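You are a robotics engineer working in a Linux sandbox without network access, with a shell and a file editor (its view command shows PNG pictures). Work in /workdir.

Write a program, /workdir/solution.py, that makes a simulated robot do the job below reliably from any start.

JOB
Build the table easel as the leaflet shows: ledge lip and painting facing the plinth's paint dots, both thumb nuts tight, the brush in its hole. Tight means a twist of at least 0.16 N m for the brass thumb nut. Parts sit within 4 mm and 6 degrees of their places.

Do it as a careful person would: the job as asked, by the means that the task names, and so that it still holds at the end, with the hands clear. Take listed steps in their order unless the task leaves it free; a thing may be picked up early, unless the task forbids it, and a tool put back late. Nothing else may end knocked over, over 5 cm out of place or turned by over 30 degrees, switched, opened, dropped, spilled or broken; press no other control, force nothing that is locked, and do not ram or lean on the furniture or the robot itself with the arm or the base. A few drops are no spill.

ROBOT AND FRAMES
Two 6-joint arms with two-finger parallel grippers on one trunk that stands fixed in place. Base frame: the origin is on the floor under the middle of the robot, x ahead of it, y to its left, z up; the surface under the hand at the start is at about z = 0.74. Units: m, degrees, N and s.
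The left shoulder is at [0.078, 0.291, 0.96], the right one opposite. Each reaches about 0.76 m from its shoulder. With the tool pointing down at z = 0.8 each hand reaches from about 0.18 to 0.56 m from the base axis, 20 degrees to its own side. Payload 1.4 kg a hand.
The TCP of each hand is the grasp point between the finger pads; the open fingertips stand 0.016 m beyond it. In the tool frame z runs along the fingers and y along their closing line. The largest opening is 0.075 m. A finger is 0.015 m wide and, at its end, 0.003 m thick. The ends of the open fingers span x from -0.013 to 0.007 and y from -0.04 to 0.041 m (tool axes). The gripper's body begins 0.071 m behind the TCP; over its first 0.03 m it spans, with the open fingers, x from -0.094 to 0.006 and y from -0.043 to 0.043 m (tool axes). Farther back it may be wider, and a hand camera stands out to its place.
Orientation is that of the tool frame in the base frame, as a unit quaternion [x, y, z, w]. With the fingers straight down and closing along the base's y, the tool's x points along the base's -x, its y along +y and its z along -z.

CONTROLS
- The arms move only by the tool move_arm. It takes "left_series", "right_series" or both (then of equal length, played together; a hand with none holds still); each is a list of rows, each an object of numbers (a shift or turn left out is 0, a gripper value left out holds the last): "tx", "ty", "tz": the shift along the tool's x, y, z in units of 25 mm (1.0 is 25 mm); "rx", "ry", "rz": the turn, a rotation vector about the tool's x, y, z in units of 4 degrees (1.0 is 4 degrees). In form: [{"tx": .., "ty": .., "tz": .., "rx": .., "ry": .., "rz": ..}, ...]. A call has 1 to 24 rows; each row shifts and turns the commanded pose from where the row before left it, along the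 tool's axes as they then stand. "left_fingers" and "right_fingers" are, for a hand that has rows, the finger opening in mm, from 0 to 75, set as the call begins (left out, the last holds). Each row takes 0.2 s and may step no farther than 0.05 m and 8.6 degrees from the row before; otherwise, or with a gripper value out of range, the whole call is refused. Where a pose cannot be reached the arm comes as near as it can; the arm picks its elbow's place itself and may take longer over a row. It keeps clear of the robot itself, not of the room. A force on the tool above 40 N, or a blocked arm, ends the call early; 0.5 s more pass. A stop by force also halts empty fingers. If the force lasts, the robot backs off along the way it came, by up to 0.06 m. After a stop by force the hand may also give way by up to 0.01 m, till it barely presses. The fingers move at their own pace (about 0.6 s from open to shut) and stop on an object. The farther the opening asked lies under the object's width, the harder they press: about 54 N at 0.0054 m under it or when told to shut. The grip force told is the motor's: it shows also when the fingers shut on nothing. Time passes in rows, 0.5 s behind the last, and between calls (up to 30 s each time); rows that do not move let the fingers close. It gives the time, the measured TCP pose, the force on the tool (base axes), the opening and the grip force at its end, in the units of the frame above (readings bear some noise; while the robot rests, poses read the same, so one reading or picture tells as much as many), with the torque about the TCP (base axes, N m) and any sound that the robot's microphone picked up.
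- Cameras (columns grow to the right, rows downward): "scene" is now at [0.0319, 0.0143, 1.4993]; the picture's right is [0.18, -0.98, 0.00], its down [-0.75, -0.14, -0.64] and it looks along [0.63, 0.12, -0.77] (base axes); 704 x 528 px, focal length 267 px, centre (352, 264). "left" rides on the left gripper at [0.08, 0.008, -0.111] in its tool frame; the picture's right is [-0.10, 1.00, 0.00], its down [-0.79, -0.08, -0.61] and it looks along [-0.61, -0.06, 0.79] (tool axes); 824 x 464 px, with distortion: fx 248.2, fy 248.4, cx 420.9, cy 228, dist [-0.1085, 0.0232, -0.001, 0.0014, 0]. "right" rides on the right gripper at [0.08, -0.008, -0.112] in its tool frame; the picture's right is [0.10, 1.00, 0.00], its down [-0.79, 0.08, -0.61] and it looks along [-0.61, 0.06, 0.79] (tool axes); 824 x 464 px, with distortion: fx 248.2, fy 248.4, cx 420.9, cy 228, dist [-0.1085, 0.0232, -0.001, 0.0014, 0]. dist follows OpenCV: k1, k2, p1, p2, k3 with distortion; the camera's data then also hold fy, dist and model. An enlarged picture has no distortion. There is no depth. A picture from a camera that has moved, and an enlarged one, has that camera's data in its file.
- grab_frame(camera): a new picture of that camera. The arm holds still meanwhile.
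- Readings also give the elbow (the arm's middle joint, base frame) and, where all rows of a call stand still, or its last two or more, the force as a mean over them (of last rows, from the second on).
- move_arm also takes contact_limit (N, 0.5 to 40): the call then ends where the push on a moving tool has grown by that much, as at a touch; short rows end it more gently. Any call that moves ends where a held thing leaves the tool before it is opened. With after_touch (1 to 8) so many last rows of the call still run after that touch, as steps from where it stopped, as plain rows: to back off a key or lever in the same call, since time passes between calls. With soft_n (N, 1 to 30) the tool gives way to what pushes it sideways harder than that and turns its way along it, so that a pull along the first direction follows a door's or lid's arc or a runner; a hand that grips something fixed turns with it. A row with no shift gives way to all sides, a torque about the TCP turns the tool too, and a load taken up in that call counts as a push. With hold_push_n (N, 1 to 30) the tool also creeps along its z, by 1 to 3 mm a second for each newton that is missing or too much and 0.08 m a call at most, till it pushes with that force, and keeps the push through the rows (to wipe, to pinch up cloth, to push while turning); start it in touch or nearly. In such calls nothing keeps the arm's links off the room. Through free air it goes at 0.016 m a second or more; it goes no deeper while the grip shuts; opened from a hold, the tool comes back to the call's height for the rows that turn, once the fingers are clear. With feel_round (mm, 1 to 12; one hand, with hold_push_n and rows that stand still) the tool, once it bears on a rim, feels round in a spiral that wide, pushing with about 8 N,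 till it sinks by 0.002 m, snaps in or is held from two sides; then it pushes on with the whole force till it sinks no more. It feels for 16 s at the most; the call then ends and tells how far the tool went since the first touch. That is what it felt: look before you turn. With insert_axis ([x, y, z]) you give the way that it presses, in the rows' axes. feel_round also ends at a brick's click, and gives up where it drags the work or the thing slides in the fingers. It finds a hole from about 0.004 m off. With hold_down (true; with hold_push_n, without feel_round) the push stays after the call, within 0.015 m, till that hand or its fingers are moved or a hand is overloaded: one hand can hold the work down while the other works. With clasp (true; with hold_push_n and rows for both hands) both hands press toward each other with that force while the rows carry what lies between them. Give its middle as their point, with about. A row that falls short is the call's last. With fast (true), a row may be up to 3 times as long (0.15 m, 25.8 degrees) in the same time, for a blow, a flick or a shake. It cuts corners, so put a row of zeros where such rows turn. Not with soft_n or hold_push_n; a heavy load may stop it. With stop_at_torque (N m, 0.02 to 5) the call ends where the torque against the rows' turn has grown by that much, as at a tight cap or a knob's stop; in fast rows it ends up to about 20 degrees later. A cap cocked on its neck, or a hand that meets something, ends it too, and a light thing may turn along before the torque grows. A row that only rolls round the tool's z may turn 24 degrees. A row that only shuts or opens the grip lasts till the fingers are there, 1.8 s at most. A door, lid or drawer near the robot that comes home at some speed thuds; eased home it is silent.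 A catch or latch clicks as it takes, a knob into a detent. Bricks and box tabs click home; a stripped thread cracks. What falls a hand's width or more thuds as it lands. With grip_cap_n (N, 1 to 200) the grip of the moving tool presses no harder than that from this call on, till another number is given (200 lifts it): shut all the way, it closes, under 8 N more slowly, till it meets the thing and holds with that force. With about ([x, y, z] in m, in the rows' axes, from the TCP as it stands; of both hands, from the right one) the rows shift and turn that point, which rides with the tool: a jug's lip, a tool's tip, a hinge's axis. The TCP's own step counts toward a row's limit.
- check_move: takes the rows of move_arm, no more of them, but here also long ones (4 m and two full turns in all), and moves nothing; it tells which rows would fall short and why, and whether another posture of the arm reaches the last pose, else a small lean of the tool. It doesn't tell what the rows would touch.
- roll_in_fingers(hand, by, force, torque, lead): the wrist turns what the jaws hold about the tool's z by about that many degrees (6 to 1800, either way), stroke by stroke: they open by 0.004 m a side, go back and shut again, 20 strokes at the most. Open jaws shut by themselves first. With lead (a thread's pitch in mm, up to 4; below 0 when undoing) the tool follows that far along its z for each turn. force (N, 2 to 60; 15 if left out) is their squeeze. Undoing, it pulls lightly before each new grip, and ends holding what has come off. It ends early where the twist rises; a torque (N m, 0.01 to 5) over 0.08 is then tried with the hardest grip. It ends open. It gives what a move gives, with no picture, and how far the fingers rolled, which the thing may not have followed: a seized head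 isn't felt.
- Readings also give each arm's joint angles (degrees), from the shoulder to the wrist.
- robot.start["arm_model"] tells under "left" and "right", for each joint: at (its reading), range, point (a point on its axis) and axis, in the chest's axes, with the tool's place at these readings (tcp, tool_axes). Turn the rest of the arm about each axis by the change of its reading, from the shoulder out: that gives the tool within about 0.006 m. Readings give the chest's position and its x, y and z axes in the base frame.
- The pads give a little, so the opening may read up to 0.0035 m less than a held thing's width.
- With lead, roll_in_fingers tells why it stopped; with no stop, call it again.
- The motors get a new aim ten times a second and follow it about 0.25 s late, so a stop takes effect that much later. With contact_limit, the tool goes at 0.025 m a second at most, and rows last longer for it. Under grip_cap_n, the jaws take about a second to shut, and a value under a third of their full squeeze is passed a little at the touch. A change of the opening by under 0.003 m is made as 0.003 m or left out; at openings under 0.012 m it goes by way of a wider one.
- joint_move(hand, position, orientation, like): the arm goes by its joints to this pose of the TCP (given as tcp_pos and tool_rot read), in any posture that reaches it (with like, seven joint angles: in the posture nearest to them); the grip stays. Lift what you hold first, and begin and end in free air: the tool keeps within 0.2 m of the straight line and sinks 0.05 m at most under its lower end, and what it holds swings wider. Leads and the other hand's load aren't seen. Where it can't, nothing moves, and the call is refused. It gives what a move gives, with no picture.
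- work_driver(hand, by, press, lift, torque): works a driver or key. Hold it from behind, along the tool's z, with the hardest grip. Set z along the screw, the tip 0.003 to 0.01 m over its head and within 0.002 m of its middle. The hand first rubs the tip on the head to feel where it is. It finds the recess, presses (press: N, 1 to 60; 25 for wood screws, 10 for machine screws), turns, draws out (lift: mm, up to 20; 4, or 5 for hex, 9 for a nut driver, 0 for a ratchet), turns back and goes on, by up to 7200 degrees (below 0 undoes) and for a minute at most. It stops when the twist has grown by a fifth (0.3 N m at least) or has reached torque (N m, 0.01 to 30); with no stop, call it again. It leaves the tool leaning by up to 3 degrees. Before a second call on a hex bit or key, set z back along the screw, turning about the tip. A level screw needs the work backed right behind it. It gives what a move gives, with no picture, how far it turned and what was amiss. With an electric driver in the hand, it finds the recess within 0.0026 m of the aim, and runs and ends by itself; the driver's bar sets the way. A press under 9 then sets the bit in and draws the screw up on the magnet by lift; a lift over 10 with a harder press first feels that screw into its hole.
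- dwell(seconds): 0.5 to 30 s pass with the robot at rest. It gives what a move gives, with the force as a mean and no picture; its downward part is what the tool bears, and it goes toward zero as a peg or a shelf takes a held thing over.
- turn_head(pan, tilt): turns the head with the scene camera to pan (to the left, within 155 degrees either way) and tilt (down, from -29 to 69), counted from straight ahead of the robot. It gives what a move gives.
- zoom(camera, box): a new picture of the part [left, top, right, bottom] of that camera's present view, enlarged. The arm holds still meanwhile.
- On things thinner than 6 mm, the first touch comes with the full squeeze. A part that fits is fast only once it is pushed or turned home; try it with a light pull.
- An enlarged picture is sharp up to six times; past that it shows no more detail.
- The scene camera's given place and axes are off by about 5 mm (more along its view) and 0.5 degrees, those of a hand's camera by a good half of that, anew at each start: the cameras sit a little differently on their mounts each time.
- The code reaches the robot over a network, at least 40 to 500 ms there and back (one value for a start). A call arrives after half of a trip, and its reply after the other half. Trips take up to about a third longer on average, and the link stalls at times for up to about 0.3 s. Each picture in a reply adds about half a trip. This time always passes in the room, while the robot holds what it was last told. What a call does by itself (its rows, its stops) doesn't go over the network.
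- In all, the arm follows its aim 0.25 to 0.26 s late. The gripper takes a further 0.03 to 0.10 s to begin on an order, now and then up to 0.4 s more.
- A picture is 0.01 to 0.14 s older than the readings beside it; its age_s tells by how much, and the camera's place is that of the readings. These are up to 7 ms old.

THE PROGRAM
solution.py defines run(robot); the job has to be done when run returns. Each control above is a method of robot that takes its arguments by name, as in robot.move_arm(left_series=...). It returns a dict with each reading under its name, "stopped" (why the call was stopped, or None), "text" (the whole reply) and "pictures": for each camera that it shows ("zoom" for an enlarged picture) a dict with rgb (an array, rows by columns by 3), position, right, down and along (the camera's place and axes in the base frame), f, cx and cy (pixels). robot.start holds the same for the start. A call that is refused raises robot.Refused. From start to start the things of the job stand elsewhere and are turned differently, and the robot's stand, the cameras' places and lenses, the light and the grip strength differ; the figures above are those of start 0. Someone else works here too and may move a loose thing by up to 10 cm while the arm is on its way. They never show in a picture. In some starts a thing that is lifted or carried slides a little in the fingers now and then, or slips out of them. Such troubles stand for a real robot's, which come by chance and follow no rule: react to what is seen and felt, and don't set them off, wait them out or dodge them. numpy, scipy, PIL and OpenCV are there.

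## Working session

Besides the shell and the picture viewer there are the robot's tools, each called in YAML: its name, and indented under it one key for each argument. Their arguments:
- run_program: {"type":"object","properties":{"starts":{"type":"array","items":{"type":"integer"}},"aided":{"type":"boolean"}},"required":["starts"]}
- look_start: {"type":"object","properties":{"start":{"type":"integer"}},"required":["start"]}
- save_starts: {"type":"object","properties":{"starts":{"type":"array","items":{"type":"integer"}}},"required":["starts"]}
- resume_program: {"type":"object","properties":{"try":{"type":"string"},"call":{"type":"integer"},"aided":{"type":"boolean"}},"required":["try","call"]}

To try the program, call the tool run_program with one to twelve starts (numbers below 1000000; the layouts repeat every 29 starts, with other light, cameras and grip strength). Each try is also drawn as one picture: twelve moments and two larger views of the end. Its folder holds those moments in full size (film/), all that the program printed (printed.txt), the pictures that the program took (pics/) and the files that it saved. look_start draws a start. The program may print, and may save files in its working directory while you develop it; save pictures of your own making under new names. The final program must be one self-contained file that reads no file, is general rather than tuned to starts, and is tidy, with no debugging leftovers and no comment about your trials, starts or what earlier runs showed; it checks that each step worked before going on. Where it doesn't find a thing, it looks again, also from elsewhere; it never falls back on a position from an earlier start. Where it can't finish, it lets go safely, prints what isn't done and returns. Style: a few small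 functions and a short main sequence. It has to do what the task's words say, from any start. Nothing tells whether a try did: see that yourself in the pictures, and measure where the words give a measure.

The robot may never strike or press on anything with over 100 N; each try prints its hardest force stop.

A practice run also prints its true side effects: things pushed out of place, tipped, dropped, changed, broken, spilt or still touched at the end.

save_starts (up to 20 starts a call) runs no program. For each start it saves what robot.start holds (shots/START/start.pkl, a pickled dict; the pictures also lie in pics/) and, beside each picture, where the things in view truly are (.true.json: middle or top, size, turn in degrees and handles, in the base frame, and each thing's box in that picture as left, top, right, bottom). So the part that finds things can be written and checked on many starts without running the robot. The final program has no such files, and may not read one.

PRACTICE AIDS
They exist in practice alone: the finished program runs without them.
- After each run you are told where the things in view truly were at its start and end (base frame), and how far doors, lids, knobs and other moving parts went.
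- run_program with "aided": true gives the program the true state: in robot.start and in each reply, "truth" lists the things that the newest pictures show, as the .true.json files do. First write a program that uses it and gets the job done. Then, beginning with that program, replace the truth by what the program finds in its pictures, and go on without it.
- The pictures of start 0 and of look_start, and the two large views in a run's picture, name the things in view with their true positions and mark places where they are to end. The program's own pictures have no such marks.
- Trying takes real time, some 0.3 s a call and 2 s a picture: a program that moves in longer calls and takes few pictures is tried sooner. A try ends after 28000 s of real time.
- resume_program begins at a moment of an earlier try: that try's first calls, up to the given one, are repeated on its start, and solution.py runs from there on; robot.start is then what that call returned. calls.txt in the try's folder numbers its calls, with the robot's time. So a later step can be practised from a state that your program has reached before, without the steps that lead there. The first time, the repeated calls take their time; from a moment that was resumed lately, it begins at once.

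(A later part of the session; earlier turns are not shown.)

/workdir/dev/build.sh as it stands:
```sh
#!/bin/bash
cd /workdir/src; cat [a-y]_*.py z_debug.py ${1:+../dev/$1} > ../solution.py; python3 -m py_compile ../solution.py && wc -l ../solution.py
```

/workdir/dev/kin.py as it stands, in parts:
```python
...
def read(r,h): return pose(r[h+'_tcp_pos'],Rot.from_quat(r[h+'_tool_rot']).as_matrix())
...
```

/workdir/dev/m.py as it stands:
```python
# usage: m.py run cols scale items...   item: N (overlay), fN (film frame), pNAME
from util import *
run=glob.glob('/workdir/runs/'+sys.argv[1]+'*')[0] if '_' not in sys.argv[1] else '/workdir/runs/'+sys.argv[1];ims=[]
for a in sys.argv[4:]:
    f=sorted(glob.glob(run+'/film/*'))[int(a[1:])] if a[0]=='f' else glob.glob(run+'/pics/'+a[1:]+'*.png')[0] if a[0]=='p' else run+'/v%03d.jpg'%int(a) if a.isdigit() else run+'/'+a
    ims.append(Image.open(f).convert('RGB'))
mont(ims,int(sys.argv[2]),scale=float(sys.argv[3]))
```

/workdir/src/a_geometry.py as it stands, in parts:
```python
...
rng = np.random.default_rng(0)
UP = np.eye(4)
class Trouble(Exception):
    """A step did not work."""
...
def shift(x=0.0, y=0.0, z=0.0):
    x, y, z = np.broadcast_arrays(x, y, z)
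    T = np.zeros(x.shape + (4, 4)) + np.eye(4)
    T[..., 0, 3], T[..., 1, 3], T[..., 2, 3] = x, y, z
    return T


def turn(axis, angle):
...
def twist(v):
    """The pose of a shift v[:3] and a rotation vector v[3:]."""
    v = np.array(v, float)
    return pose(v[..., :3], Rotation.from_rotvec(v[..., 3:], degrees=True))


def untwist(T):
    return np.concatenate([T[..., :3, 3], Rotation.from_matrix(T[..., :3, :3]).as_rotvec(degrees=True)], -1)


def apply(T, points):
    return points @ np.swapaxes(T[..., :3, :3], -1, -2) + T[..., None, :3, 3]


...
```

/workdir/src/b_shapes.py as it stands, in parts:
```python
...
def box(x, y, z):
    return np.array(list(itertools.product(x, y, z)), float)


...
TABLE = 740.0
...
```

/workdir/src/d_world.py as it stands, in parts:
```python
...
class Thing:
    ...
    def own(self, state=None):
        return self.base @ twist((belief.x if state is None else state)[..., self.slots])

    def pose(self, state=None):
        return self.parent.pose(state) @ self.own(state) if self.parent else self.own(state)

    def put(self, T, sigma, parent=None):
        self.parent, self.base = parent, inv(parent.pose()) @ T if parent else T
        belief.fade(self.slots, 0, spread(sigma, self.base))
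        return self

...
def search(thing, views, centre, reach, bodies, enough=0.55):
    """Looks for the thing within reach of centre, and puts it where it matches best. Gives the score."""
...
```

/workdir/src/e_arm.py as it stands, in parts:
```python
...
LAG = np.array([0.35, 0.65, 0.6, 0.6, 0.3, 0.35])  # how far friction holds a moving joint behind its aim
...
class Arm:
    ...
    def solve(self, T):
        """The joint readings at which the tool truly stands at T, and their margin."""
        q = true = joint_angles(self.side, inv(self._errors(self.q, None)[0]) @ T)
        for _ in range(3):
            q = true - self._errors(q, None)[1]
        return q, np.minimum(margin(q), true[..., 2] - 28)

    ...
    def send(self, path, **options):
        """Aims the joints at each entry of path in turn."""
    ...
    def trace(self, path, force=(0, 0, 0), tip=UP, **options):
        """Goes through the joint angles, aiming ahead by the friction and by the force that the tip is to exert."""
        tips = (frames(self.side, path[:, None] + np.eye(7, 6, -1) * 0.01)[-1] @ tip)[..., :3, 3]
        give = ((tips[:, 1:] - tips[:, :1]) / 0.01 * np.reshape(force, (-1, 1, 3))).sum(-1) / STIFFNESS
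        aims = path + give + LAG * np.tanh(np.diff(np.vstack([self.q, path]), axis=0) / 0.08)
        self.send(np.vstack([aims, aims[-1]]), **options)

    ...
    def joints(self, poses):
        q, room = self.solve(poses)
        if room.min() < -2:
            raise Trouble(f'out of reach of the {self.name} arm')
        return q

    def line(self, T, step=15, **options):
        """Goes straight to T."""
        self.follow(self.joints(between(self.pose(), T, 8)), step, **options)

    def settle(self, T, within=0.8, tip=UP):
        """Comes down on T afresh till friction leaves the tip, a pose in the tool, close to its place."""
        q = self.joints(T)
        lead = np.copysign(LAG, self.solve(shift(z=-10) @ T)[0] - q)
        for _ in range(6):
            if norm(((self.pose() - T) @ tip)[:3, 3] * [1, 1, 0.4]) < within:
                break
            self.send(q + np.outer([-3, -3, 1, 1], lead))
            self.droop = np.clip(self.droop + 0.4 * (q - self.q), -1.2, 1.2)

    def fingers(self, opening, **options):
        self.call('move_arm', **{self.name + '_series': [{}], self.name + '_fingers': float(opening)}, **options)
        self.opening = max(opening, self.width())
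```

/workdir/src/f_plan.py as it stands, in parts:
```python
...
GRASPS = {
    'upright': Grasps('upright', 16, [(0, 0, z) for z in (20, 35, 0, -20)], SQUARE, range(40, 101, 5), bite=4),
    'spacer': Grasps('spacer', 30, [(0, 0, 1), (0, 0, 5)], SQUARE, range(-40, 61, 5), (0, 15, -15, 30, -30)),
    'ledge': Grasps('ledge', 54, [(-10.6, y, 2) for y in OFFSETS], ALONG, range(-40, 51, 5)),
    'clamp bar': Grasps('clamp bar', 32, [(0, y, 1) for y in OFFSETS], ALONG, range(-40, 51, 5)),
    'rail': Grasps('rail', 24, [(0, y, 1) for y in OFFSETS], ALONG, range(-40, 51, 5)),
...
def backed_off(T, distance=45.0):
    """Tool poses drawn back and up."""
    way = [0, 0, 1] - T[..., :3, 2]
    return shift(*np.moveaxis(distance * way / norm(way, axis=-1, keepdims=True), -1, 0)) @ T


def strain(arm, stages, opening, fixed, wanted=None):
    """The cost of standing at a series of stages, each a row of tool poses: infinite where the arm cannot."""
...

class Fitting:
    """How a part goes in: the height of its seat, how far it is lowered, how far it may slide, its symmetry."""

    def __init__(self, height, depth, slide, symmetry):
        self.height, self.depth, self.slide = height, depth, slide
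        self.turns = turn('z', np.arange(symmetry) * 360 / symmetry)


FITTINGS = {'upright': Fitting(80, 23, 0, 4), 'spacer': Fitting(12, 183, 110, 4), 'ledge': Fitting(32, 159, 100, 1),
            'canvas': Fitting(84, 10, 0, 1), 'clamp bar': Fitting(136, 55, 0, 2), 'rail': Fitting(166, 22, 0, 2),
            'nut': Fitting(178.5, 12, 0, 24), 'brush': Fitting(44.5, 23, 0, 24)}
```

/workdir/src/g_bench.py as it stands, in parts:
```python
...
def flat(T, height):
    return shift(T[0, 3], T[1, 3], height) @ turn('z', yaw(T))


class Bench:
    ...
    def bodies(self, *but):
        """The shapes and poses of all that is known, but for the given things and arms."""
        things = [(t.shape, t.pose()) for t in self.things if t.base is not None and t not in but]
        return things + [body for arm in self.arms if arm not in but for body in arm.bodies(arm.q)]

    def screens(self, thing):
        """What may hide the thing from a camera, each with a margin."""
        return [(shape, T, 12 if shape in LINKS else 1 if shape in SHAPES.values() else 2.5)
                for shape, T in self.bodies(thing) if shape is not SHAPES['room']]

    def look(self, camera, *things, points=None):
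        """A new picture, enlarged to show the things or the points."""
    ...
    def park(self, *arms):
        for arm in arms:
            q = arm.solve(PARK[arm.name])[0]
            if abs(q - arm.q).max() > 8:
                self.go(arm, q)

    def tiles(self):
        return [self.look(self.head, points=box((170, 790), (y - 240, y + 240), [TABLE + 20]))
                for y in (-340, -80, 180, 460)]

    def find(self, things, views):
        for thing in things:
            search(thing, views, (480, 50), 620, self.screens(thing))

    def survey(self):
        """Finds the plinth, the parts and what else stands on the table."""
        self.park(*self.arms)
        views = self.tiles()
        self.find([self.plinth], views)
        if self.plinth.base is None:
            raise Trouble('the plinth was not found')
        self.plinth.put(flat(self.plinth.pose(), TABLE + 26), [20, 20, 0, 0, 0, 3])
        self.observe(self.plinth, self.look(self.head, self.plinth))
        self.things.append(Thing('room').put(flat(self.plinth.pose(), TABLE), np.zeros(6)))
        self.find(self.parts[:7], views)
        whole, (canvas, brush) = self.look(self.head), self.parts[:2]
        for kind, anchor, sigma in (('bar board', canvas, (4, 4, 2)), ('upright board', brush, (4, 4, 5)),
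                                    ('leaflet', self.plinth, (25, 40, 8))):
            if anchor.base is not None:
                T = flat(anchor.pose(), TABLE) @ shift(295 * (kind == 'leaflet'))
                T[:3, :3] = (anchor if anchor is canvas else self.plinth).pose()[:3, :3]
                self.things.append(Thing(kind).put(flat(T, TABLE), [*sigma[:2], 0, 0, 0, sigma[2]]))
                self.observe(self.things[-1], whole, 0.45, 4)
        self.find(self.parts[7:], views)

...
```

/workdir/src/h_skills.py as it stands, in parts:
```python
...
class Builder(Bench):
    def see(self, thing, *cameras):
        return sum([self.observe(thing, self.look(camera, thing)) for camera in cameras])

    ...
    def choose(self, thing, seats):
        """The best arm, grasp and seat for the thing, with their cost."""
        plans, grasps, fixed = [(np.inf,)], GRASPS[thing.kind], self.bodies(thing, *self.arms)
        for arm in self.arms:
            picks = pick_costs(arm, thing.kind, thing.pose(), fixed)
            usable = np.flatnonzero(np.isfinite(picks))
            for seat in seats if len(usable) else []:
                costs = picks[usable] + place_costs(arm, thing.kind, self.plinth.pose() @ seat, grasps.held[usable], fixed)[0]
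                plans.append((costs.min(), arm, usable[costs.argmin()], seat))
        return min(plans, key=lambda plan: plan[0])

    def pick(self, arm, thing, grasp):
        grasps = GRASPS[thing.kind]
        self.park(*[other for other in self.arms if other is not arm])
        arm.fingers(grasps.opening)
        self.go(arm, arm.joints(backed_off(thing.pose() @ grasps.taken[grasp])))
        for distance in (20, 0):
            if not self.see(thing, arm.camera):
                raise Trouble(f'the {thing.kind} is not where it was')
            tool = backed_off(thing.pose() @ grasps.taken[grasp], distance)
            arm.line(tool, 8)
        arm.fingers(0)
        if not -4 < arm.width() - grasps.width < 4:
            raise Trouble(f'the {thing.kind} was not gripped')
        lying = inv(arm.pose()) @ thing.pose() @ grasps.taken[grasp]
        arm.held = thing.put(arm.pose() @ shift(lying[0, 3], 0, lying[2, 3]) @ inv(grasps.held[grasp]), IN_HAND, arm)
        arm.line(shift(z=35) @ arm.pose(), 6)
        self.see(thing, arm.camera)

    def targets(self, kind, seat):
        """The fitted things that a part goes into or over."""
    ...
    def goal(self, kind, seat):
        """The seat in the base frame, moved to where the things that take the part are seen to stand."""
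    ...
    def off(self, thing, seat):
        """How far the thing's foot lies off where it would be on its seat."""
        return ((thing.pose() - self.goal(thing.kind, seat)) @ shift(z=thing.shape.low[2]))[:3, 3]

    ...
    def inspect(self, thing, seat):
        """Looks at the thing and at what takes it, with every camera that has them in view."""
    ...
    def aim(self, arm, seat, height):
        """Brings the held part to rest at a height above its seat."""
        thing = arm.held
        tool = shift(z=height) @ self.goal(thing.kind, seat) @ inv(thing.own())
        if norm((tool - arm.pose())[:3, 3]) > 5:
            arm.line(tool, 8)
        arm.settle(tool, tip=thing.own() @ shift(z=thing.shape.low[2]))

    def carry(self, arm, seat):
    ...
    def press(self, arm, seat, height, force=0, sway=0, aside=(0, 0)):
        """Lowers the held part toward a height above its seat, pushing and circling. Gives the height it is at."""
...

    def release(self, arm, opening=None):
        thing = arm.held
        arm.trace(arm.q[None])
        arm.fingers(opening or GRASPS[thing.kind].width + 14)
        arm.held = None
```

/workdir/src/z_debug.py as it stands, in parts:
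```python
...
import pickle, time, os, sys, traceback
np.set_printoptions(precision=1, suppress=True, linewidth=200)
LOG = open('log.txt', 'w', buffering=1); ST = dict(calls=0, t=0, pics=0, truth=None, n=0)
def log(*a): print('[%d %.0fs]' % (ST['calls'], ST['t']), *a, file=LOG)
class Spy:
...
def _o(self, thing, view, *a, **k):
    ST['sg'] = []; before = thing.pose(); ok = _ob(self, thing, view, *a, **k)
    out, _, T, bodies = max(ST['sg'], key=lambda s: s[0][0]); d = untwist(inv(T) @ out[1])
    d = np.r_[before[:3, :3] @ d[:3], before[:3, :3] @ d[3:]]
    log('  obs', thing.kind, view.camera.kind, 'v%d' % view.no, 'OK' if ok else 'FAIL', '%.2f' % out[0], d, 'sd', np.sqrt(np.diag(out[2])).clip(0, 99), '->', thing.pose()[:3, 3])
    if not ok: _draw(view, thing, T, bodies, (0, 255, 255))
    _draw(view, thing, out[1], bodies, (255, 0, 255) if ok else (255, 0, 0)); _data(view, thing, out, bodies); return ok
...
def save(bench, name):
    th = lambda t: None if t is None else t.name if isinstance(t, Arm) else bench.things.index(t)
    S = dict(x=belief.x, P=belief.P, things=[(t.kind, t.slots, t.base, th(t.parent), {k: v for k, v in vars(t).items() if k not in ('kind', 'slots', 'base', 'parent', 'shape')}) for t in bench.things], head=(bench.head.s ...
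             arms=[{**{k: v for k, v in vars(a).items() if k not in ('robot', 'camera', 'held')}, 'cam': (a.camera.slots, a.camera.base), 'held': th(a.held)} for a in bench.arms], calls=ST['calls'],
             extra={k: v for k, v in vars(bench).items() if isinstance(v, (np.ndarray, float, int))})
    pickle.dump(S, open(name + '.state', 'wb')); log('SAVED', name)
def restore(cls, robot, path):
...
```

```bash
cd /workdir; cat runs/017_start15/log.txt | cut -c1-200 | head -62
```

```text
[84 153s]   obs plinth left v1 OK 0.73 [-2.1 -3.5  1.  -0.1  0.5 -0.1] sd [0.3 1.2 0.6 0.1 0.1 0.1] -> [368.2  46.9 766. ]
[84 153s]   obs upright left v1 OK 0.88 [ 3.   0.1  0.7 -0.2 -0.4  0.6] sd [5.1 1.5 2.6 0.5 1.8 0.3] -> [391.2 133.6 883.3]
[85 153s]   obs plinth right v2 FAIL 0.00 [-0. -0.  0. -0.  0. -0.] sd [1.5 2.1 1.6 0.5 0.4 0.4] -> [367.8  46.7 766. ]
[85 153s]   obs upright right v2 OK 0.85 [ 0.4  0.1 -0.1 -0.1  0.1 -0. ] sd [42.8 38.3 99.   1.6  0.2 99. ] -> [390.6 133.2 881.6]
[85 153s]   inspect upright 2 [-1.6  0.5 35.6] [0.1 0.4 1. ]
[86 156s]   settle 0 [ 0.   0.4 -0.4] [-0.2  0.2 -0. ] droop [0. 0. 0. 0. 0. 0.]
[87 156s]   obs plinth left v3 OK 0.73 [ 0.5 -0.3 -0.2  0.1  0.1 -0. ] sd [0.3 1.2 0.6 0.1 0.1 0.1] -> [368.   46.6 766. ]
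[87 156s]   obs upright left v3 OK 0.83 [-0.2 -0.2  0.7 -0.1 -0.1  0.3] sd [5.2 1.6 2.8 0.5 1.8 0.3] -> [392.5 132.5 872.5]
[88 156s]   obs plinth right v4 OK 1.00 [-0.3  0.3 -0.2  0.3  0.  -0.2] sd [99.  99.  99.  35.4 99.  67.9] -> [367.9  46.4 766. ]
[88 156s]   obs upright right v4 OK 0.86 [ 0.4  0.1 -0.2 -0.1  0.1 -0. ] sd [42.8 38.6 99.   1.6  0.2 99. ] -> [392.2 132.4 871.6]
[88 156s]   inspect upright 2 [-0.2  0.4 25.6] [0.1 0.2 0.3]
[88 156s]   settle 0 [ 0.1  0.9 -1.4] [-0.2  0.1 -0.3] droop [0. 0. 0. 0. 0. 0.]
[88 156s] SAVED aimed
[89 158s]   press [20  0  0] {} -> [-1.   0.8 20.5] [ 0.1 -0.1  0.1] [0.9, 0.5, 1.5]
[90 160s]   press [13.5  0.   0. ] {} -> [-0.4  1.  13.5] [-0.  -0.3  0. ] [1.3, 0.3, 1.0]
[91 164s]   press [6.5 0.  2. ] {} -> [-1.4  2.   7.4] [ 0.1 -0.3  0.2] [-0.1, -3.7, 1.9]
[92 164s]   obs plinth left v5 OK 0.68 [ 0.  -0.1 -0.2  0.   0.1  0. ] sd [0.2 1.2 0.6 0.1 0.1 0.1] -> [367.9  46.4 766. ]
[92 164s]   obs upright left v5 OK 0.96 [ 0.5 -0.  -0.1 -0.  -0.  -0. ] sd [ 6.   1.9 99.   1.   3.1  0.3] -> [391.1 133.1 853.5]
[93 164s]   obs plinth right v6 OK 1.00 [-2.   1.4  1.  -0.   0.3 -0.1] sd [1.  1.9 3.2 0.5 2.5 1.2] -> [367.5  46.6 766. ]
[93 164s]   obs upright right v6 OK 0.81 [ 0.3 -0.3 -0.2 -0.2  0.   0. ] sd [43.  40.6 99.   1.8  0.2 99. ] -> [391.  131.9 852.2]
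[93 164s]   inspect upright 2 [-1.   0.7  6.3] [ 0.  -0.3  0. ]
[94 168s]   press [0.4 2.  2. ] {} -> [-1.2  1.2  2.8] [0.3 0.3 0.3] [0.0, -3.2, 2.7]
[95 172s]   press [-4.2  4.   2. ] {} -> [-0.6  1.1  1.2] [-0.2  0.2  0.1] [-1.6, -2.8, 5.8]
[96 174s]   press [-5.8  4.   0. ] {} -> [ 0.2 -0.1  0.5] [-0.2  0.4  0.3] [-2.6, -0.4, 6.8]
[97 174s]   obs plinth left v7 OK 0.68 [ 0.1 -0.1 -0.1  0.   0.1  0. ] sd [0.2 1.2 0.6 0.1 0.1 0.1] -> [367.5  46.6 766. ]
[97 174s]   obs upright left v7 OK 0.95 [-0.3  0.1  0.1  0.1 -0.2  0. ] sd [ 5.9  1.8 99.   1.   3.2  0.3] -> [391.7 132.6 846.6]
[98 174s]   obs plinth right v8 OK 1.00 [ 0.4 -1.  -1.1 -0.   0.4  0. ] sd [0.9 0.3 0.8 0.1 0.7 0.3] -> [367.6  46.5 766. ]
[98 174s]   obs upright right v8 OK 0.77 [ 0.3 -0.1 -0.1 -0.2  0.1 -0. ] sd [43.  40.6 99.   1.9  0.2 99. ] -> [391.8 132.7 847.7]
[98 174s]   inspect upright 2 [0.7 0.4 1.7] [-0.4  0.4  0.3]
[99 176s]   press [-6.5  8.   0. ] {} -> [-0.7  1.5  0.4] [-0.1  0.2  0.4] [-1.7, -1.7, 11.9]
[100 178s]   press [-6.6 12.   0. ] {} -> [-1.9  1.1 -1.3] [-0.   0.5  0.7] [-1.6, -0.8, 15.6]
[101 178s]   obs plinth left v9 OK 0.65 [ 0.2  0.1 -0.1  0.   0.   0. ] sd [0.2 1.2 0.6 0.1 0.1 0.1] -> [367.6  46.5 766. ]
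[101 178s]   obs upright left v9 OK 0.96 [ 1.   0.6 -0.   0.3 -0.4 -0.5] sd [ 6.   1.9 99.   1.1  3.5  0.3] -> [390.5 133.6 844.9]
[102 178s]   obs plinth right v10 FAIL 0.40 [ 0.1 -1.1 -1.1 -0.1  0.   0. ] sd [1.6 2.8 3.4 1.4 2.4 1.2] -> [367.6  46.5 766. ]
[102 178s]   obs upright right v10 OK 0.77 [ 0.2 -0.1 -0.1 -0.2  0.1  0. ] sd [43.1 40.9 99.   1.9  0.2 99. ] -> [390.5 133.2 844. ]
[102 178s]   inspect upright 2 [-1.2  0.6 -2. ] [-0.2  0.5  0.6]
[106 184s]   obs plinth left v11 OK 0.70 [-0.3 -0.2  0.1  0.   0.1  0. ] sd [0.2 1.2 0.5 0.1 0.1 0.1] -> [367.6  46.5 766. ]
[106 184s]   obs upright left v11 OK 0.94 [-0.2 -0.   0.   0.  -0.2  0.4] sd [ 5.9  1.8 99.   1.   3.2  0.3] -> [391.8 131.6 846. ]
[107 184s]   obs plinth right v12 OK 1.00 [ 0.8  1.3  1.7  0.2 -0.2 -0.1] sd [99.  83.8 99.  31.7 99.  59. ] -> [367.6  46.5 766. ]
[107 184s]   obs upright right v12 OK 0.94 [-0.   0.1  0.  -0.   0.  -0. ] sd [42.9 38.2 99.   1.2  0.1 99. ] -> [391.8 131.7 846. ]
[107 184s]   inspect upright 2 [ 0.1  0.1 -0. ] [-0.2 -0.   0.4]
[110 194s]   obs upright scene v13 OK 0.80 [ 0.2  0.2  0.   0.  -0.  -0.2] sd [1.5 4.4 7.9 1.5 0.5 0.4] -> [391.8 131.7 846.1]
[110 194s] [ 0.   0.2  0.1 -0.1 -0.1  0.3]
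[110 194s] SAVED u1
```

```bash
cd /workdir/dev; python3 m.py 017 3 .65 1 3 7 8 11 13; python3 - <<'E'
import json
for t in json.load(open('/workdir/shots/0/pics/000_scene.true.json')) if 0 else []: print(t)
import glob;f=glob.glob('/workdir/shots/0/pics/*scene*.true.json')[0];d=json.load(open(f))
for t in (d if isinstance(d,list) else d['things']): print({k:v for k,v in t.items() if k in('name','size','centre')})
E
```

```text
{'name': 'easel upright', 'centre': [0.368, -0.175, 0.764], 'size': [0.016, 0.016, 0.206]}
{'name': 'square spacer', 'centre': [0.298, 0.166, 0.752], 'size': [0.03, 0.03, 0.024]}
{'name': 'easel upright', 'centre': [0.428, -0.177, 0.764], 'size': [0.016, 0.016, 0.206]}
{'name': 'square spacer', 'centre': [0.48, -0.169, 0.76], 'size': [0.03, 0.03, 0.024]}
{'name': 'easel ledge', 'centre': [0.352, 0.435, 0.766], 'size': [0.216, 0.054, 0.02]}
{'name': 'painted canvas', 'centre': [0.579, 0.435, 0.798], 'size': [0.13, 0.012, 0.1]}
{'name': 'grooved clamp bar', 'centre': [0.433, 0.435, 0.764], 'size': [0.216, 0.032, 0.016]}
{'name': 'top rail', 'centre': [0.503, 0.435, 0.761], 'size': [0.216, 0.024, 0.01]}
{'name': 'chubby brush', 'centre': [0.566, -0.239, 0.815], 'size': [0.012, 0.012, 0.135]}
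{'name': 'brass thumb nut', 'centre': [0.337, 0.046, 0.747], 'size': [0.028, 0.028, 0.015]}
{'name': 'brass thumb nut', 'centre': [0.602, -0.174, 0.755], 'size': [0.028, 0.028, 0.015]}
{'name': 'easel plinth', 'centre': [0.475, 0.145, 0.753], 'size': [0.22, 0.14, 0.026]}
{'name': 'upright board', 'centre': [0.448, -0.175, 0.755], 'size': [0.26, 0.32, 0.03]}
{'name': 'ledge board', 'centre': [0.448, 0.435, 0.751], 'size': [0.26, 0.32, 0.022]}
```

View /tmp/m.png

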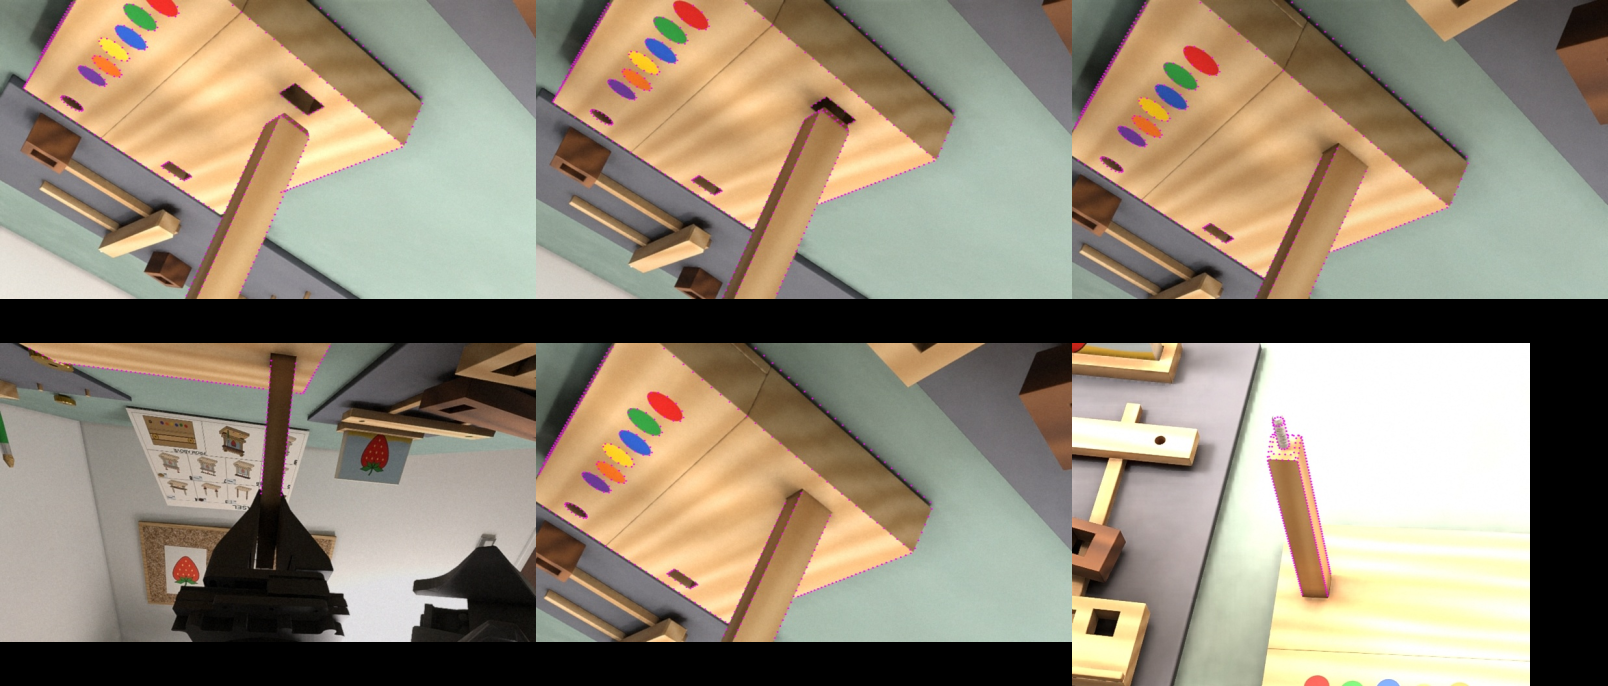

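```bash
cd /workdir/src; python3 - <<'E'
s=open('f_plan.py').read()
a=s.index("class Fitting")
s=s[:a]+'''class Fitting:
    """How a part goes in. Above its seat, at the given height over the plinth, it comes clear of everything at
    depth and meets a rim at each of the mouths. It may be left to slide the last part of the way."""

    def __init__(self, height, depth, mouths, slide, symmetry):
        self.height, self.depth, self.mouths, self.slide = height, depth, mouths, slide
        self.turns = turn('z', np.arange(symmetry) * 360 / symmetry)


FITTINGS = {'upright': Fitting(83, 20, [20], 0, 4), 'spacer': Fitting(12, 186, [164], 110, 4),
            'ledge': Fitting(32, 162, [140], 100, 1), 'canvas': Fitting(84, 10, [6], 0, 1),
            'clamp bar': Fitting(136, 58, [36, 6], 0, 2), 'rail': Fitting(169, 22, [22], 0, 2),
            'nut': Fitting(181.5, 12, [12], 0, 24), 'brush': Fitting(47.5, 20, [20], 0, 24)}


'''
open('f_plan.py','w').write(s)
s=open('h_skills.py').read()
a=s.index("    def release(self")
s=s[:a]+'''    def enter(self, arm, seat, mouth):
        """Gets the held part past a rim."""
        thing, inside = arm.held, max(mouth - 5, 2)
        for attempt in range(10):
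            for _ in range(3):
                self.aim(arm, seat, mouth + 4)
                self.inspect(thing, seat)
                if norm(self.off(thing, seat)[:2]) < 1:
                    break
            if self.press(arm, seat, mouth - 8) > inside:
                self.press(arm, seat, mouth - 8, 1, 2.5)
            self.inspect(thing, seat)
            if self.off(thing, seat)[2] < inside:
                return
        raise Trouble(f'the {thing.kind} does not go in')

    def lower(self, arm, seat, height):
        """Slides the held part down to a height above its seat, shaking it where it binds."""
        now, stalls = self.off(arm.held, seat)[2], 0
        while now > height + 2:
            before, now = now, self.press(arm, seat, max(now - (8 if stalls else 15), height - 2), 2 * stalls, 2 * (stalls > 0))
            stalls = stalls + 1 if now > before - 4 else 0
            if stalls > 3:
                raise Trouble(f'the {arm.held.kind} binds')

    def release(self, arm):
        """Lets go and draws the hand back by the freest way."""
        thing, arm.held = arm.held, None
        arm.trace(arm.q[None])
        arm.fingers(GRASPS[thing.kind].width + 14)

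    def withdraw(self, arm):
        T = arm.pose()
        ways = np.array([backed_off(T, 50), T @ shift(z=-50), shift(z=50) @ T])
        costs = strain(arm, [T @ twist(part * untwist(inv(T) @ ways)) for part in (0.4, 0.7, 1)], arm.opening, self.bodies(arm))
        arm.line(ways[costs.argmin()], 8)

    def insert(self, arm, seat):
        thing = arm.held
        seat, lowest = self.carry(arm, seat)
        self.inspect(thing, seat)
        for mouth in FITTINGS[thing.kind].mouths:
            if mouth < FITTINGS[thing.kind].mouths[0]:
                self.lower(arm, seat, mouth + 4)
            self.enter(arm, seat, mouth)
        self.lower(arm, seat, lowest)
        self.release(arm)
        thing.put(self.goal(thing.kind, seat), [0.5, 0.5, 1, 0.7, 0.7, 1], self.plinth).seat = seat
        self.withdraw(arm)
        self.inspect(thing, seat)

    def build(self, kind, y):
        plans = [(*self.choose(t, [self.seat(t, y)]), t) for t in self.parts if t.kind == kind and t.seat is None]
        cost, arm, grasp, seat, thing = min(plans, key=lambda plan: plan[0])
        log('PLAN', kind, y, cost, arm.name, untwist(GRASPS[kind].held[grasp]))
        self.pick(arm, thing, grasp)
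        save(self, f'held_{kind}{y}')
        self.insert(arm, seat)
        save(self, f'done_{kind}{y}')
'''
s=s.replace("plans, grasps, fixed = [(np.inf,)],","plans, grasps, fixed = [(np.inf, None, None, None)],")
open('h_skills.py','w').write(s)
s=open('z_debug.py').read()
s=s.replace("""    log('  obs', thing.kind, view.camera.kind, 'v%d' % view.no, 'OK' if ok else 'FAIL', '%.2f' % out[0], d, 'sd', np.sqrt(np.diag(out[2])).clip(0, 99), '->', thing.pose()[:3, 3])""",
"""    log('  obs', thing.kind, view.camera.kind, 'v%d' % view.no, 'OK' if ok else 'FAIL', '%.2f' % out[0], d, '->', thing.pose()[:3, 3])""")
s=s.replace("np.set_printoptions(precision=1, suppress=True, linewidth=200)","np.set_printoptions(precision=1, suppress=True, linewidth=200, formatter={'float_kind': lambda v: '%.1f' % v})")
open('z_debug.py','w').write(s)
E
cat > ../dev/e3.py <<'E'
def run(robot):
    robot=Spy(robot)
    try:
        b=restore(Builder,robot,'/workdir/runs/017_start15/u1.state');u=b.parts[5];u.seat=shift(z=3)@u.seat;u.base=shift(z=3)@u.base
        for k,y in (('upright',-85),('spacer',85),('spacer',-85),('ledge',0)): b.build(k,y)
    except Exception: log(traceback.format_exc());print('EXC')
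E
cd ..; dev/build.sh e3.py; cat > dev/lg <<'E'
#!/bin/bash
# compact log: lg RUN [pattern to drop]
f=$(ls -d /workdir/runs/$1* | head -1)/log.txt; grep -v "obs.* OK \|${2:-zzzz}" $f | cut -c1-170
E
chmod +x dev/lg
```

```text
1327 ../solution.py
```

resume_program:
  try: "017_start15"
  call: 110

```text
start 15: the program ran to its end; ended at 281 s after 50 calls; force stops 0; side effects: none; picture: runs/018_start15/film.png
truly, at the start (base frame, m): easel upright middle [0.375, -0.258, 0.764], turned -80.0 degrees; square spacer middle [0.336, -0.154, 0.76], turned -88.0 degrees; easel upright middle [0.435, -0.258, 0.764], turned -80.0 degrees; square spacer middle [0.491, -0.312, 0.76], turned -105.0 degrees; easel ledge middle [0.355, 0.344, 0.766], turned -93.0 degrees; painted canvas middle [0.582, 0.331, 0.798], turned -93.0 degrees; grooved clamp bar middle [0.436, 0.369, 0.764], turned -103.0 degrees; top rail middle [0.506, 0.335, 0.761], turned -93.0 degrees; chubby brush middle [0.575, -0.315, 0.815], turned -90.0 degrees; brass thumb nut middle [0.48, -0.109, 0.747], turned 41.0 degrees; brass thumb nut middle [0.661, -0.29, 0.747], turned 60.0 degrees; easel plinth middle [0.475, 0.045, 0.753], turned -90.0 degrees; upright board middle [0.455, -0.255, 0.755], turned -90.0 degrees; ledge board middle [0.451, 0.338, 0.751], turned -93.0 degrees
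truly, at the end (base frame, m): easel upright middle [0.397, 0.13, 0.849], turned 0.0 degrees; square spacer middle [0.362, -0.17, 0.76], turned -85.0 degrees; easel upright middle [0.398, -0.04, 0.849], turned 0.0 degrees; square spacer middle [0.491, -0.312, 0.76], turned -105.0 degrees; easel ledge middle [0.355, 0.344, 0.766], turned -93.0 degrees; painted canvas middle [0.582, 0.331, 0.798], turned -93.0 degrees; grooved clamp bar middle [0.436, 0.369, 0.764], turned -103.0 degrees; top rail middle [0.506, 0.335, 0.761], turned -93.0 degrees; chubby brush middle [0.575, -0.315, 0.815], turned -90.0 degrees; brass thumb nut middle [0.48, -0.109, 0.747], turned 41.0 degrees; brass thumb nut middle [0.661, -0.29, 0.747], turned 60.0 degrees; upright board middle [0.455, -0.255, 0.755], turned -90.0 degrees; easel plinth middle [0.372, 0.045, 0.753], turned -90.0 degrees
EXC
```

```bash
cd /workdir; dev/lg 018 settle
```

```text
[110 0s] PLAN upright -85 0.9982523253313007 right [0.0 3.8 21.4 83.7 83.7 -58.6]
[120 213s] SAVED held_upright-85
[124 223s]   inspect upright 2 [-2.9 -2.3 31.9] [0.2 0.6 0.4]
[133 236s]   inspect upright 2 [-4.1 0.1 21.5] [0.0 0.3 0.1]
[141 246s]   inspect upright 2 [-0.5 -2.8 21.9] [0.1 0.1 0.0]
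[146 252s]   inspect upright 2 [0.1 -0.6 23.8] [-0.1 0.1 -0.0]
[147 256s]   press [12] {} -> [0.7 -0.1 13.8] [-0.0 0.1 -0.1] [0.5, 0.9, 1.4]
[149 256s]   inspect upright 2 [0.2 0.2 12.9] [-0.1 0.1 -0.1]
[150 259s]   press [-2.0 0.0 0.0] {} -> [0.8 0.7 0.2] [-0.1 0.0 -0.0] [0.5, 0.7, 1.5]
[155 264s]   inspect upright 2 [-0.1 0.0 -0.0] [0.2 0.0 0.2]
[155 264s] SAVED done_upright-85
[155 264s] PLAN spacer 85 1.9848149844562015 left [0.0 2.7 12.5 116.4 -116.4 20.5]
[160 280s]   obs spacer left v16 FAIL 0.13 [-2.2 -6.0 0.4 0.8 0.1 0.6] -> [334.1 -152.0 756.3]
[160 280s] Traceback (most recent call last):
  File "solution.py", line 1326, in run
    for k,y in (('upright',-85),('spacer',85),('spacer',-85),('ledge',0)): b.build(k,y)
                                                                           ~~~~~~~^^^^^
  File "solution.py", line 1242, in build
    self.pick(arm, thing, grasp)
    ~~~~~~~~~^^^^^^^^^^^^^^^^^^^
  File "solution.py", line 1111, in pick
    raise Trouble(f'the {thing.kind} is not where it was')
<run_path>.Trouble: the spacer is not where it was
```

```bash
cd /workdir; sed -n 2,24p runs/018_start15/log.txt | cut -c1-150; grep -n "droop" src/e_arm.py
```

```text
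[114 204s]   obs upright right v1 OK 0.79 [-1.0 -0.6 0.0 -0.7 1.5 -0.2] -> [432.6 -252.2 763.8]
[116 207s]   obs upright right v2 OK 1.00 [0.0 0.0 1.3 -0.3 0.0 -0.1] -> [432.6 -252.2 763.8]
[120 213s]   obs upright right v3 OK 1.00 [0.1 -0.4 2.4 -0.8 -0.2 -0.1] -> [431.2 -252.5 797.5]
[120 213s] SAVED held_upright-85
[123 223s]   obs plinth left v4 OK 0.80 [-0.8 -0.8 1.1 0.1 -0.4 0.1] -> [367.5 46.7 766.0]
[123 223s]   obs upright left v4 OK 0.84 [-2.1 -0.9 1.0 -0.3 -0.4 0.1] -> [391.1 -38.4 882.3]
[124 223s]   obs plinth right v5 OK 1.00 [-0.4 0.1 -0.2 -0.0 0.0 0.1] -> [367.8 46.8 766.0]
[124 223s]   obs upright right v5 OK 0.80 [0.0 0.1 -0.0 -0.2 0.1 0.0] -> [391.0 -39.1 880.9]
[124 223s]   inspect upright 2 [-2.9 -2.3 31.9] [0.2 0.6 0.4]
[131 236s]   settle 6 [-3.8 0.7 -2.0] [-0.1 0.1 -0.2] droop [-0.2 -0.1 -0.4 0.2 0.0 -0.3]
[132 236s]   obs plinth left v6 OK 0.80 [-0.1 0.2 0.4 0.1 -0.2 0.0] -> [367.7 46.8 766.0]
[132 236s]   obs upright left v6 OK 0.85 [-0.4 -0.5 0.6 -0.3 -0.1 0.0] -> [389.7 -37.4 871.3]
[133 236s]   obs plinth right v7 OK 1.00 [-0.6 -0.3 0.2 0.1 0.0 0.1] -> [367.7 46.8 766.0]
[133 236s]   obs upright right v7 OK 0.78 [0.0 -0.0 -0.0 -0.2 0.1 0.0] -> [389.4 -37.4 870.5]
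[133 236s]   inspect upright 2 [-4.1 0.1 21.5] [0.0 0.3 0.1]
[139 246s]   settle 6 [-0.5 -1.9 -1.5] [-0.1 0.1 -0.0] droop [0.1 0.1 -0.5 0.4 0.4 -0.1]
[140 246s]   obs plinth left v8 OK 0.80 [-0.1 0.0 0.4 0.1 -0.2 0.0] -> [367.7 46.8 766.0]
[140 246s]   obs upright left v8 OK 0.85 [-0.1 -0.9 0.8 -0.4 0.0 0.2] -> [393.0 -40.1 872.0]
[141 246s]   obs plinth right v9 OK 1.00 [-0.2 0.0 0.1 0.0 0.0 0.1] -> [367.7 46.8 766.0]
[141 246s]   obs upright right v9 OK 0.78 [0.1 -0.0 -0.0 -0.2 0.1 0.0] -> [393.2 -40.6 870.9]
[141 246s]   inspect upright 2 [-0.5 -2.8 21.9] [0.1 0.1 0.0]
[144 252s]   settle 3 [-0.2 0.2 0.6] [-0.0 -0.1 -0.1] droop [0.0 -0.0 -0.3 0.1 0.4 -0.0]
[145 252s]   obs plinth left v10 OK 0.81 [-0.1 0.1 0.4 0.1 -0.1 0.0] -> [367.7 46.8 766.0]
58:        self.reply, self.held, self.opening, self.droop = robot.start, None, 75, np.zeros(6)
111:        for aim in frames(self.side, np.array(path) + self.droop)[-1]:
156:            self.droop = np.clip(self.droop + 0.4 * (q - self.q), -1.2, 1.2)
```

```bash
cd /workdir; cat > dev/e2.py <<'E'
def run(robot):
    robot=Spy(robot)
    try:
        b=restore(Builder,robot,'/workdir/runs/018_start15/held_upright-85.state');a=b.arms[1];u=a.held
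        seat,_=b.carry(a,b.seat(u,-85));a.droop[:]=0
        T=shift(z=45)@b.goal('upright',seat)@inv(u.own());tip=u.own()@shift(z=-103);q=a.joints(T)
        s=np.copysign(LAG,a.solve(shift(z=-10)@T)[0]-q)
        M=dict(A=lambda:a.send(q+np.outer([-3,-3,1,1],s)),B=lambda:a.send(q+np.outer([-3,-3,-1,0,.5,1,1],s)),
          C=lambda:a.trace(a.joints(shift(z=np.array([5,10,8,5,2,0.]))@T)),D=lambda:a.trace(q[None]),
          E=lambda:a.send(q+np.outer([2.4,-2.1,1.8,-1.5,1.2,-.9,0],s*[1,1,-1,1,1,1])),F=lambda:a.send(q+np.outer([-2,-2,.8,.8],s)))
        for k,f in M.items():
            R=[]
            for i in range(10):
                if k=='D' and i%3==0: a.line(shift(*rng.normal(0,3,3))@T)
                f();R.append(np.r_[((a.pose()-T)@tip)[:3,3],a.q-q])
            R=np.array(R);log(k,'xy',norm(R[:,:2],axis=1),'mean',R.mean(0).round(2).tolist(),'sd',R.std(0).round(2).tolist())
    except Exception: log(traceback.format_exc());print('EXC')
E
dev/build.sh e2.py
```

```text
1338 ../solution.py
```

resume_program:
  try: "018_start15"
  call: 120

```text
start 15: the program ran to its end; ended at 339 s after 66 calls; force stops 0; side effects: easel upright is still touched; picture: runs/019_start15/film.png
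truly, at the start (base frame, m): easel upright middle [0.375, -0.258, 0.764], turned -80.0 degrees; square spacer middle [0.336, -0.154, 0.76], turned -88.0 degrees; easel upright middle [0.435, -0.258, 0.764], turned -80.0 degrees; square spacer middle [0.491, -0.312, 0.76], turned -105.0 degrees; easel ledge middle [0.355, 0.344, 0.766], turned -93.0 degrees; painted canvas middle [0.582, 0.331, 0.798], turned -93.0 degrees; grooved clamp bar middle [0.436, 0.369, 0.764], turned -103.0 degrees; top rail middle [0.506, 0.335, 0.761], turned -93.0 degrees; chubby brush middle [0.575, -0.315, 0.815], turned -90.0 degrees; brass thumb nut middle [0.48, -0.109, 0.747], turned 41.0 degrees; brass thumb nut middle [0.661, -0.29, 0.747], turned 60.0 degrees; easel plinth middle [0.475, 0.045, 0.753], turned -90.0 degrees; upright board middle [0.455, -0.255, 0.755], turned -90.0 degrees; ledge board middle [0.451, 0.338, 0.751], turned -93.0 degrees
truly, at the end (base frame, m): easel upright middle [0.397, 0.13, 0.849], turned 0.0 degrees; square spacer middle [0.336, -0.154, 0.76], turned -88.0 degrees; easel upright middle [0.396, -0.038, 0.894], turned 0.0 degrees; square spacer middle [0.491, -0.312, 0.76], turned -105.0 degrees; easel ledge middle [0.355, 0.344, 0.766], turned -93.0 degrees; painted canvas middle [0.582, 0.331, 0.798], turned -93.0 degrees; grooved clamp bar middle [0.436, 0.369, 0.764], turned -103.0 degrees; top rail middle [0.506, 0.335, 0.761], turned -93.0 degrees; chubby brush middle [0.575, -0.315, 0.815], turned -90.0 degrees; brass thumb nut middle [0.48, -0.109, 0.747], turned 41.0 degrees; brass thumb nut middle [0.661, -0.29, 0.747], turned 60.0 degrees; easel plinth middle [0.372, 0.045, 0.753], turned -90.0 degrees; upright board middle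 [0.455, -0.255, 0.755], turned -90.0 degrees; ledge board middle [0.451, 0.338, 0.751], turned -93.0 degrees; easel leaflet middle [0.788, 0.018, 0.873], turned -93.0 degrees
```

```bash
cd /workdir; cat runs/019*/log.txt
```

```text
[132 239s] A xy [2.5 0.7 2.5 1.3 0.4 4.0 4.9 2.9 1.5 0.3] mean [-1.49, 0.74, -1.62, 0.08, 0.12, 0.01, 0.21, -0.18, 0.31] sd [1.59, 1.1, 1.39, 0.25, 0.26, 0.29, 0.48, 0.18, 0.29]
[142 261s] B xy [1.6 2.7 2.7 2.6 2.7 3.1 3.3 2.9 3.0 3.1] mean [-2.51, 0.31, -4.12, 0.15, 0.41, 0.23, -0.09, -0.22, 0.31] sd [0.48, 1.14, 1.13, 0.08, 0.18, 0.16, 0.31, 0.1, 0.14]
[152 283s] C xy [2.3 3.0 2.4 2.0 0.7 0.5 0.6 0.8 1.3 1.1] mean [-0.93, -0.94, -2.3, -0.02, 0.33, -0.18, 0.41, -0.09, 0.05] sd [0.8, 0.68, 0.83, 0.05, 0.13, 0.24, 0.31, 0.08, 0.09]
[166 301s] D xy [2.5 3.5 1.1 1.5 3.4 0.8 2.7 2.8 0.2 0.8] mean [0.19, 0.14, -0.14, -0.1, 0.08, -0.24, 0.31, -0.19, -0.01] sd [1.06, 1.96, 1.24, 0.16, 0.08, 0.32, 0.27, 0.09, 0.2]
[176 323s] E xy [1.3 3.9 1.5 2.6 0.7 0.6 1.0 0.3 1.3 1.3] mean [-0.21, 0.12, -3.07, -0.06, 0.72, -0.55, 0.48, -0.21, 0.0] sd [1.38, 1.08, 1.21, 0.13, 0.21, 0.15, 0.35, 0.09, 0.12]
[186 339s] F xy [2.6 2.1 4.2 4.6 5.1 2.5 1.5 4.9 5.9 3.4] mean [1.35, 3.32, -0.77, 0.02, 0.63, -0.58, -0.1, -0.15, 0.12] sd [1.02, 1.23, 0.84, 0.14, 0.33, 0.26, 0.4, 0.17, 0.19]
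```

```bash
cd /workdir/src; python3 - <<'E'
s=open('e_arm.py').read()
a=s.index("    def settle(");b=s.index("    def fingers(")
s=s[:a]+'''    def settle(self, T, within=0.9, tip=UP):
        """Comes down on T afresh till friction leaves the tip, a pose in the tool, close to its place."""
        for _ in range(4):
            if norm(((self.pose() - T) @ tip)[:3, 3] * [1, 1, 0.3]) < within:
                break
            path = self.joints(shift(z=np.array([5.0, 10, 8, 5, 2, 0])) @ T)
            self.trace(path)
            self.droop = np.clip(self.droop + 0.4 * (path[-1] - self.q), -0.8, 0.8)

'''+s[b:]
open('e_arm.py','w').write(s)
s=open('g_bench.py').read()
s=s.replace('''    def survey(self):''','''    def locate(self, thing):
        """Looks for a thing that is not where it was: close by, then all over the table, then from the hands."""
        if thing.base is not None:
            near = flat(thing.pose(), TABLE + 20)
            self.park(*self.arms)
            view = self.look(self.head, points=apply(near, box((-150, 150), (-150, 150), [0])))
            thing.base = None
            search(thing, [view], near[:3, 3], 170, self.screens(thing), 0.65)
        if thing.base is None:
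            self.find([thing], self.tiles())
        if thing.base is None:
            raise Trouble(f'the {thing.kind} was not found')

    def survey(self):''')
open('g_bench.py','w').write(s)
s=open('h_skills.py').read()
s=s.replace('''                raise Trouble(f'the {thing.kind} is not where it was')
''','''                self.locate(thing)
                return False
''')
s=s.replace('''        arm.line(shift(z=35) @ arm.pose(), 6)
        self.see(thing, arm.camera)
''','''        arm.line(shift(z=35) @ arm.pose(), 6)
        self.see(thing, arm.camera)
        return True
''')
s=s.replace('''        self.pick(arm, thing, grasp)
''','''        if not self.pick(arm, thing, grasp):
            return self.build(kind, y)
''')
open('h_skills.py','w').write(s)
E
cat > ../dev/e3.py <<'E'
def run(robot):
    robot=Spy(robot)
    try:
        b=restore(Builder,robot,'/workdir/runs/018_start15/done_upright-85.state')
        for k,y in (('spacer',85),('spacer',-85),('ledge',0),('canvas',0)): b.build(k,y)
    except Exception: log(traceback.format_exc());print('EXC')
E
cd ..; dev/build.sh e3.py
```

```text
1342 ../solution.py
```

resume_program:
  try: "018_start15"
  call: 155

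```text
start 15: the program ran to its end; ended at 567 s after 160 calls; force stops 0; side effects: none; picture: runs/020_start15/film.png
truly, at the start (base frame, m): easel upright middle [0.375, -0.258, 0.764], turned -80.0 degrees; square spacer middle [0.336, -0.154, 0.76], turned -88.0 degrees; easel upright middle [0.435, -0.258, 0.764], turned -80.0 degrees; square spacer middle [0.491, -0.312, 0.76], turned -105.0 degrees; easel ledge middle [0.355, 0.344, 0.766], turned -93.0 degrees; painted canvas middle [0.582, 0.331, 0.798], turned -93.0 degrees; grooved clamp bar middle [0.436, 0.369, 0.764], turned -103.0 degrees; top rail middle [0.506, 0.335, 0.761], turned -93.0 degrees; chubby brush middle [0.575, -0.315, 0.815], turned -90.0 degrees; brass thumb nut middle [0.48, -0.109, 0.747], turned 41.0 degrees; brass thumb nut middle [0.661, -0.29, 0.747], turned 60.0 degrees; easel plinth middle [0.475, 0.045, 0.753], turned -90.0 degrees; upright board middle [0.455, -0.255, 0.755], turned -90.0 degrees; ledge board middle [0.451, 0.338, 0.751], turned -93.0 degrees
truly, at the end (base frame, m): easel upright middle [0.398, 0.13, 0.849], turned 0.0 degrees; square spacer middle [0.398, -0.04, 0.778], turned 180.0 degrees; easel upright middle [0.398, -0.04, 0.849], turned 0.0 degrees; easel ledge middle [0.387, 0.044, 0.8], turned -90.0 degrees; painted canvas middle [0.399, 0.044, 0.848], turned -90.0 degrees; grooved clamp bar middle [0.439, 0.384, 0.764], turned -108.0 degrees; top rail middle [0.506, 0.344, 0.761], turned -99.0 degrees; chubby brush middle [0.575, -0.315, 0.815], turned -90.0 degrees; brass thumb nut middle [0.48, -0.109, 0.747], turned 41.0 degrees; brass thumb nut middle [0.661, -0.29, 0.747], turned 60.0 degrees; easel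 plinth middle [0.372, 0.045, 0.753], turned -90.0 degrees; ledge board middle [0.451, 0.354, 0.751], turned -100.0 degrees; upright board middle [0.455, -0.255, 0.755], turned -90.0 degrees; easel leaflet middle [0.788, 0.018, 0.873], turned -93.0 degrees
```

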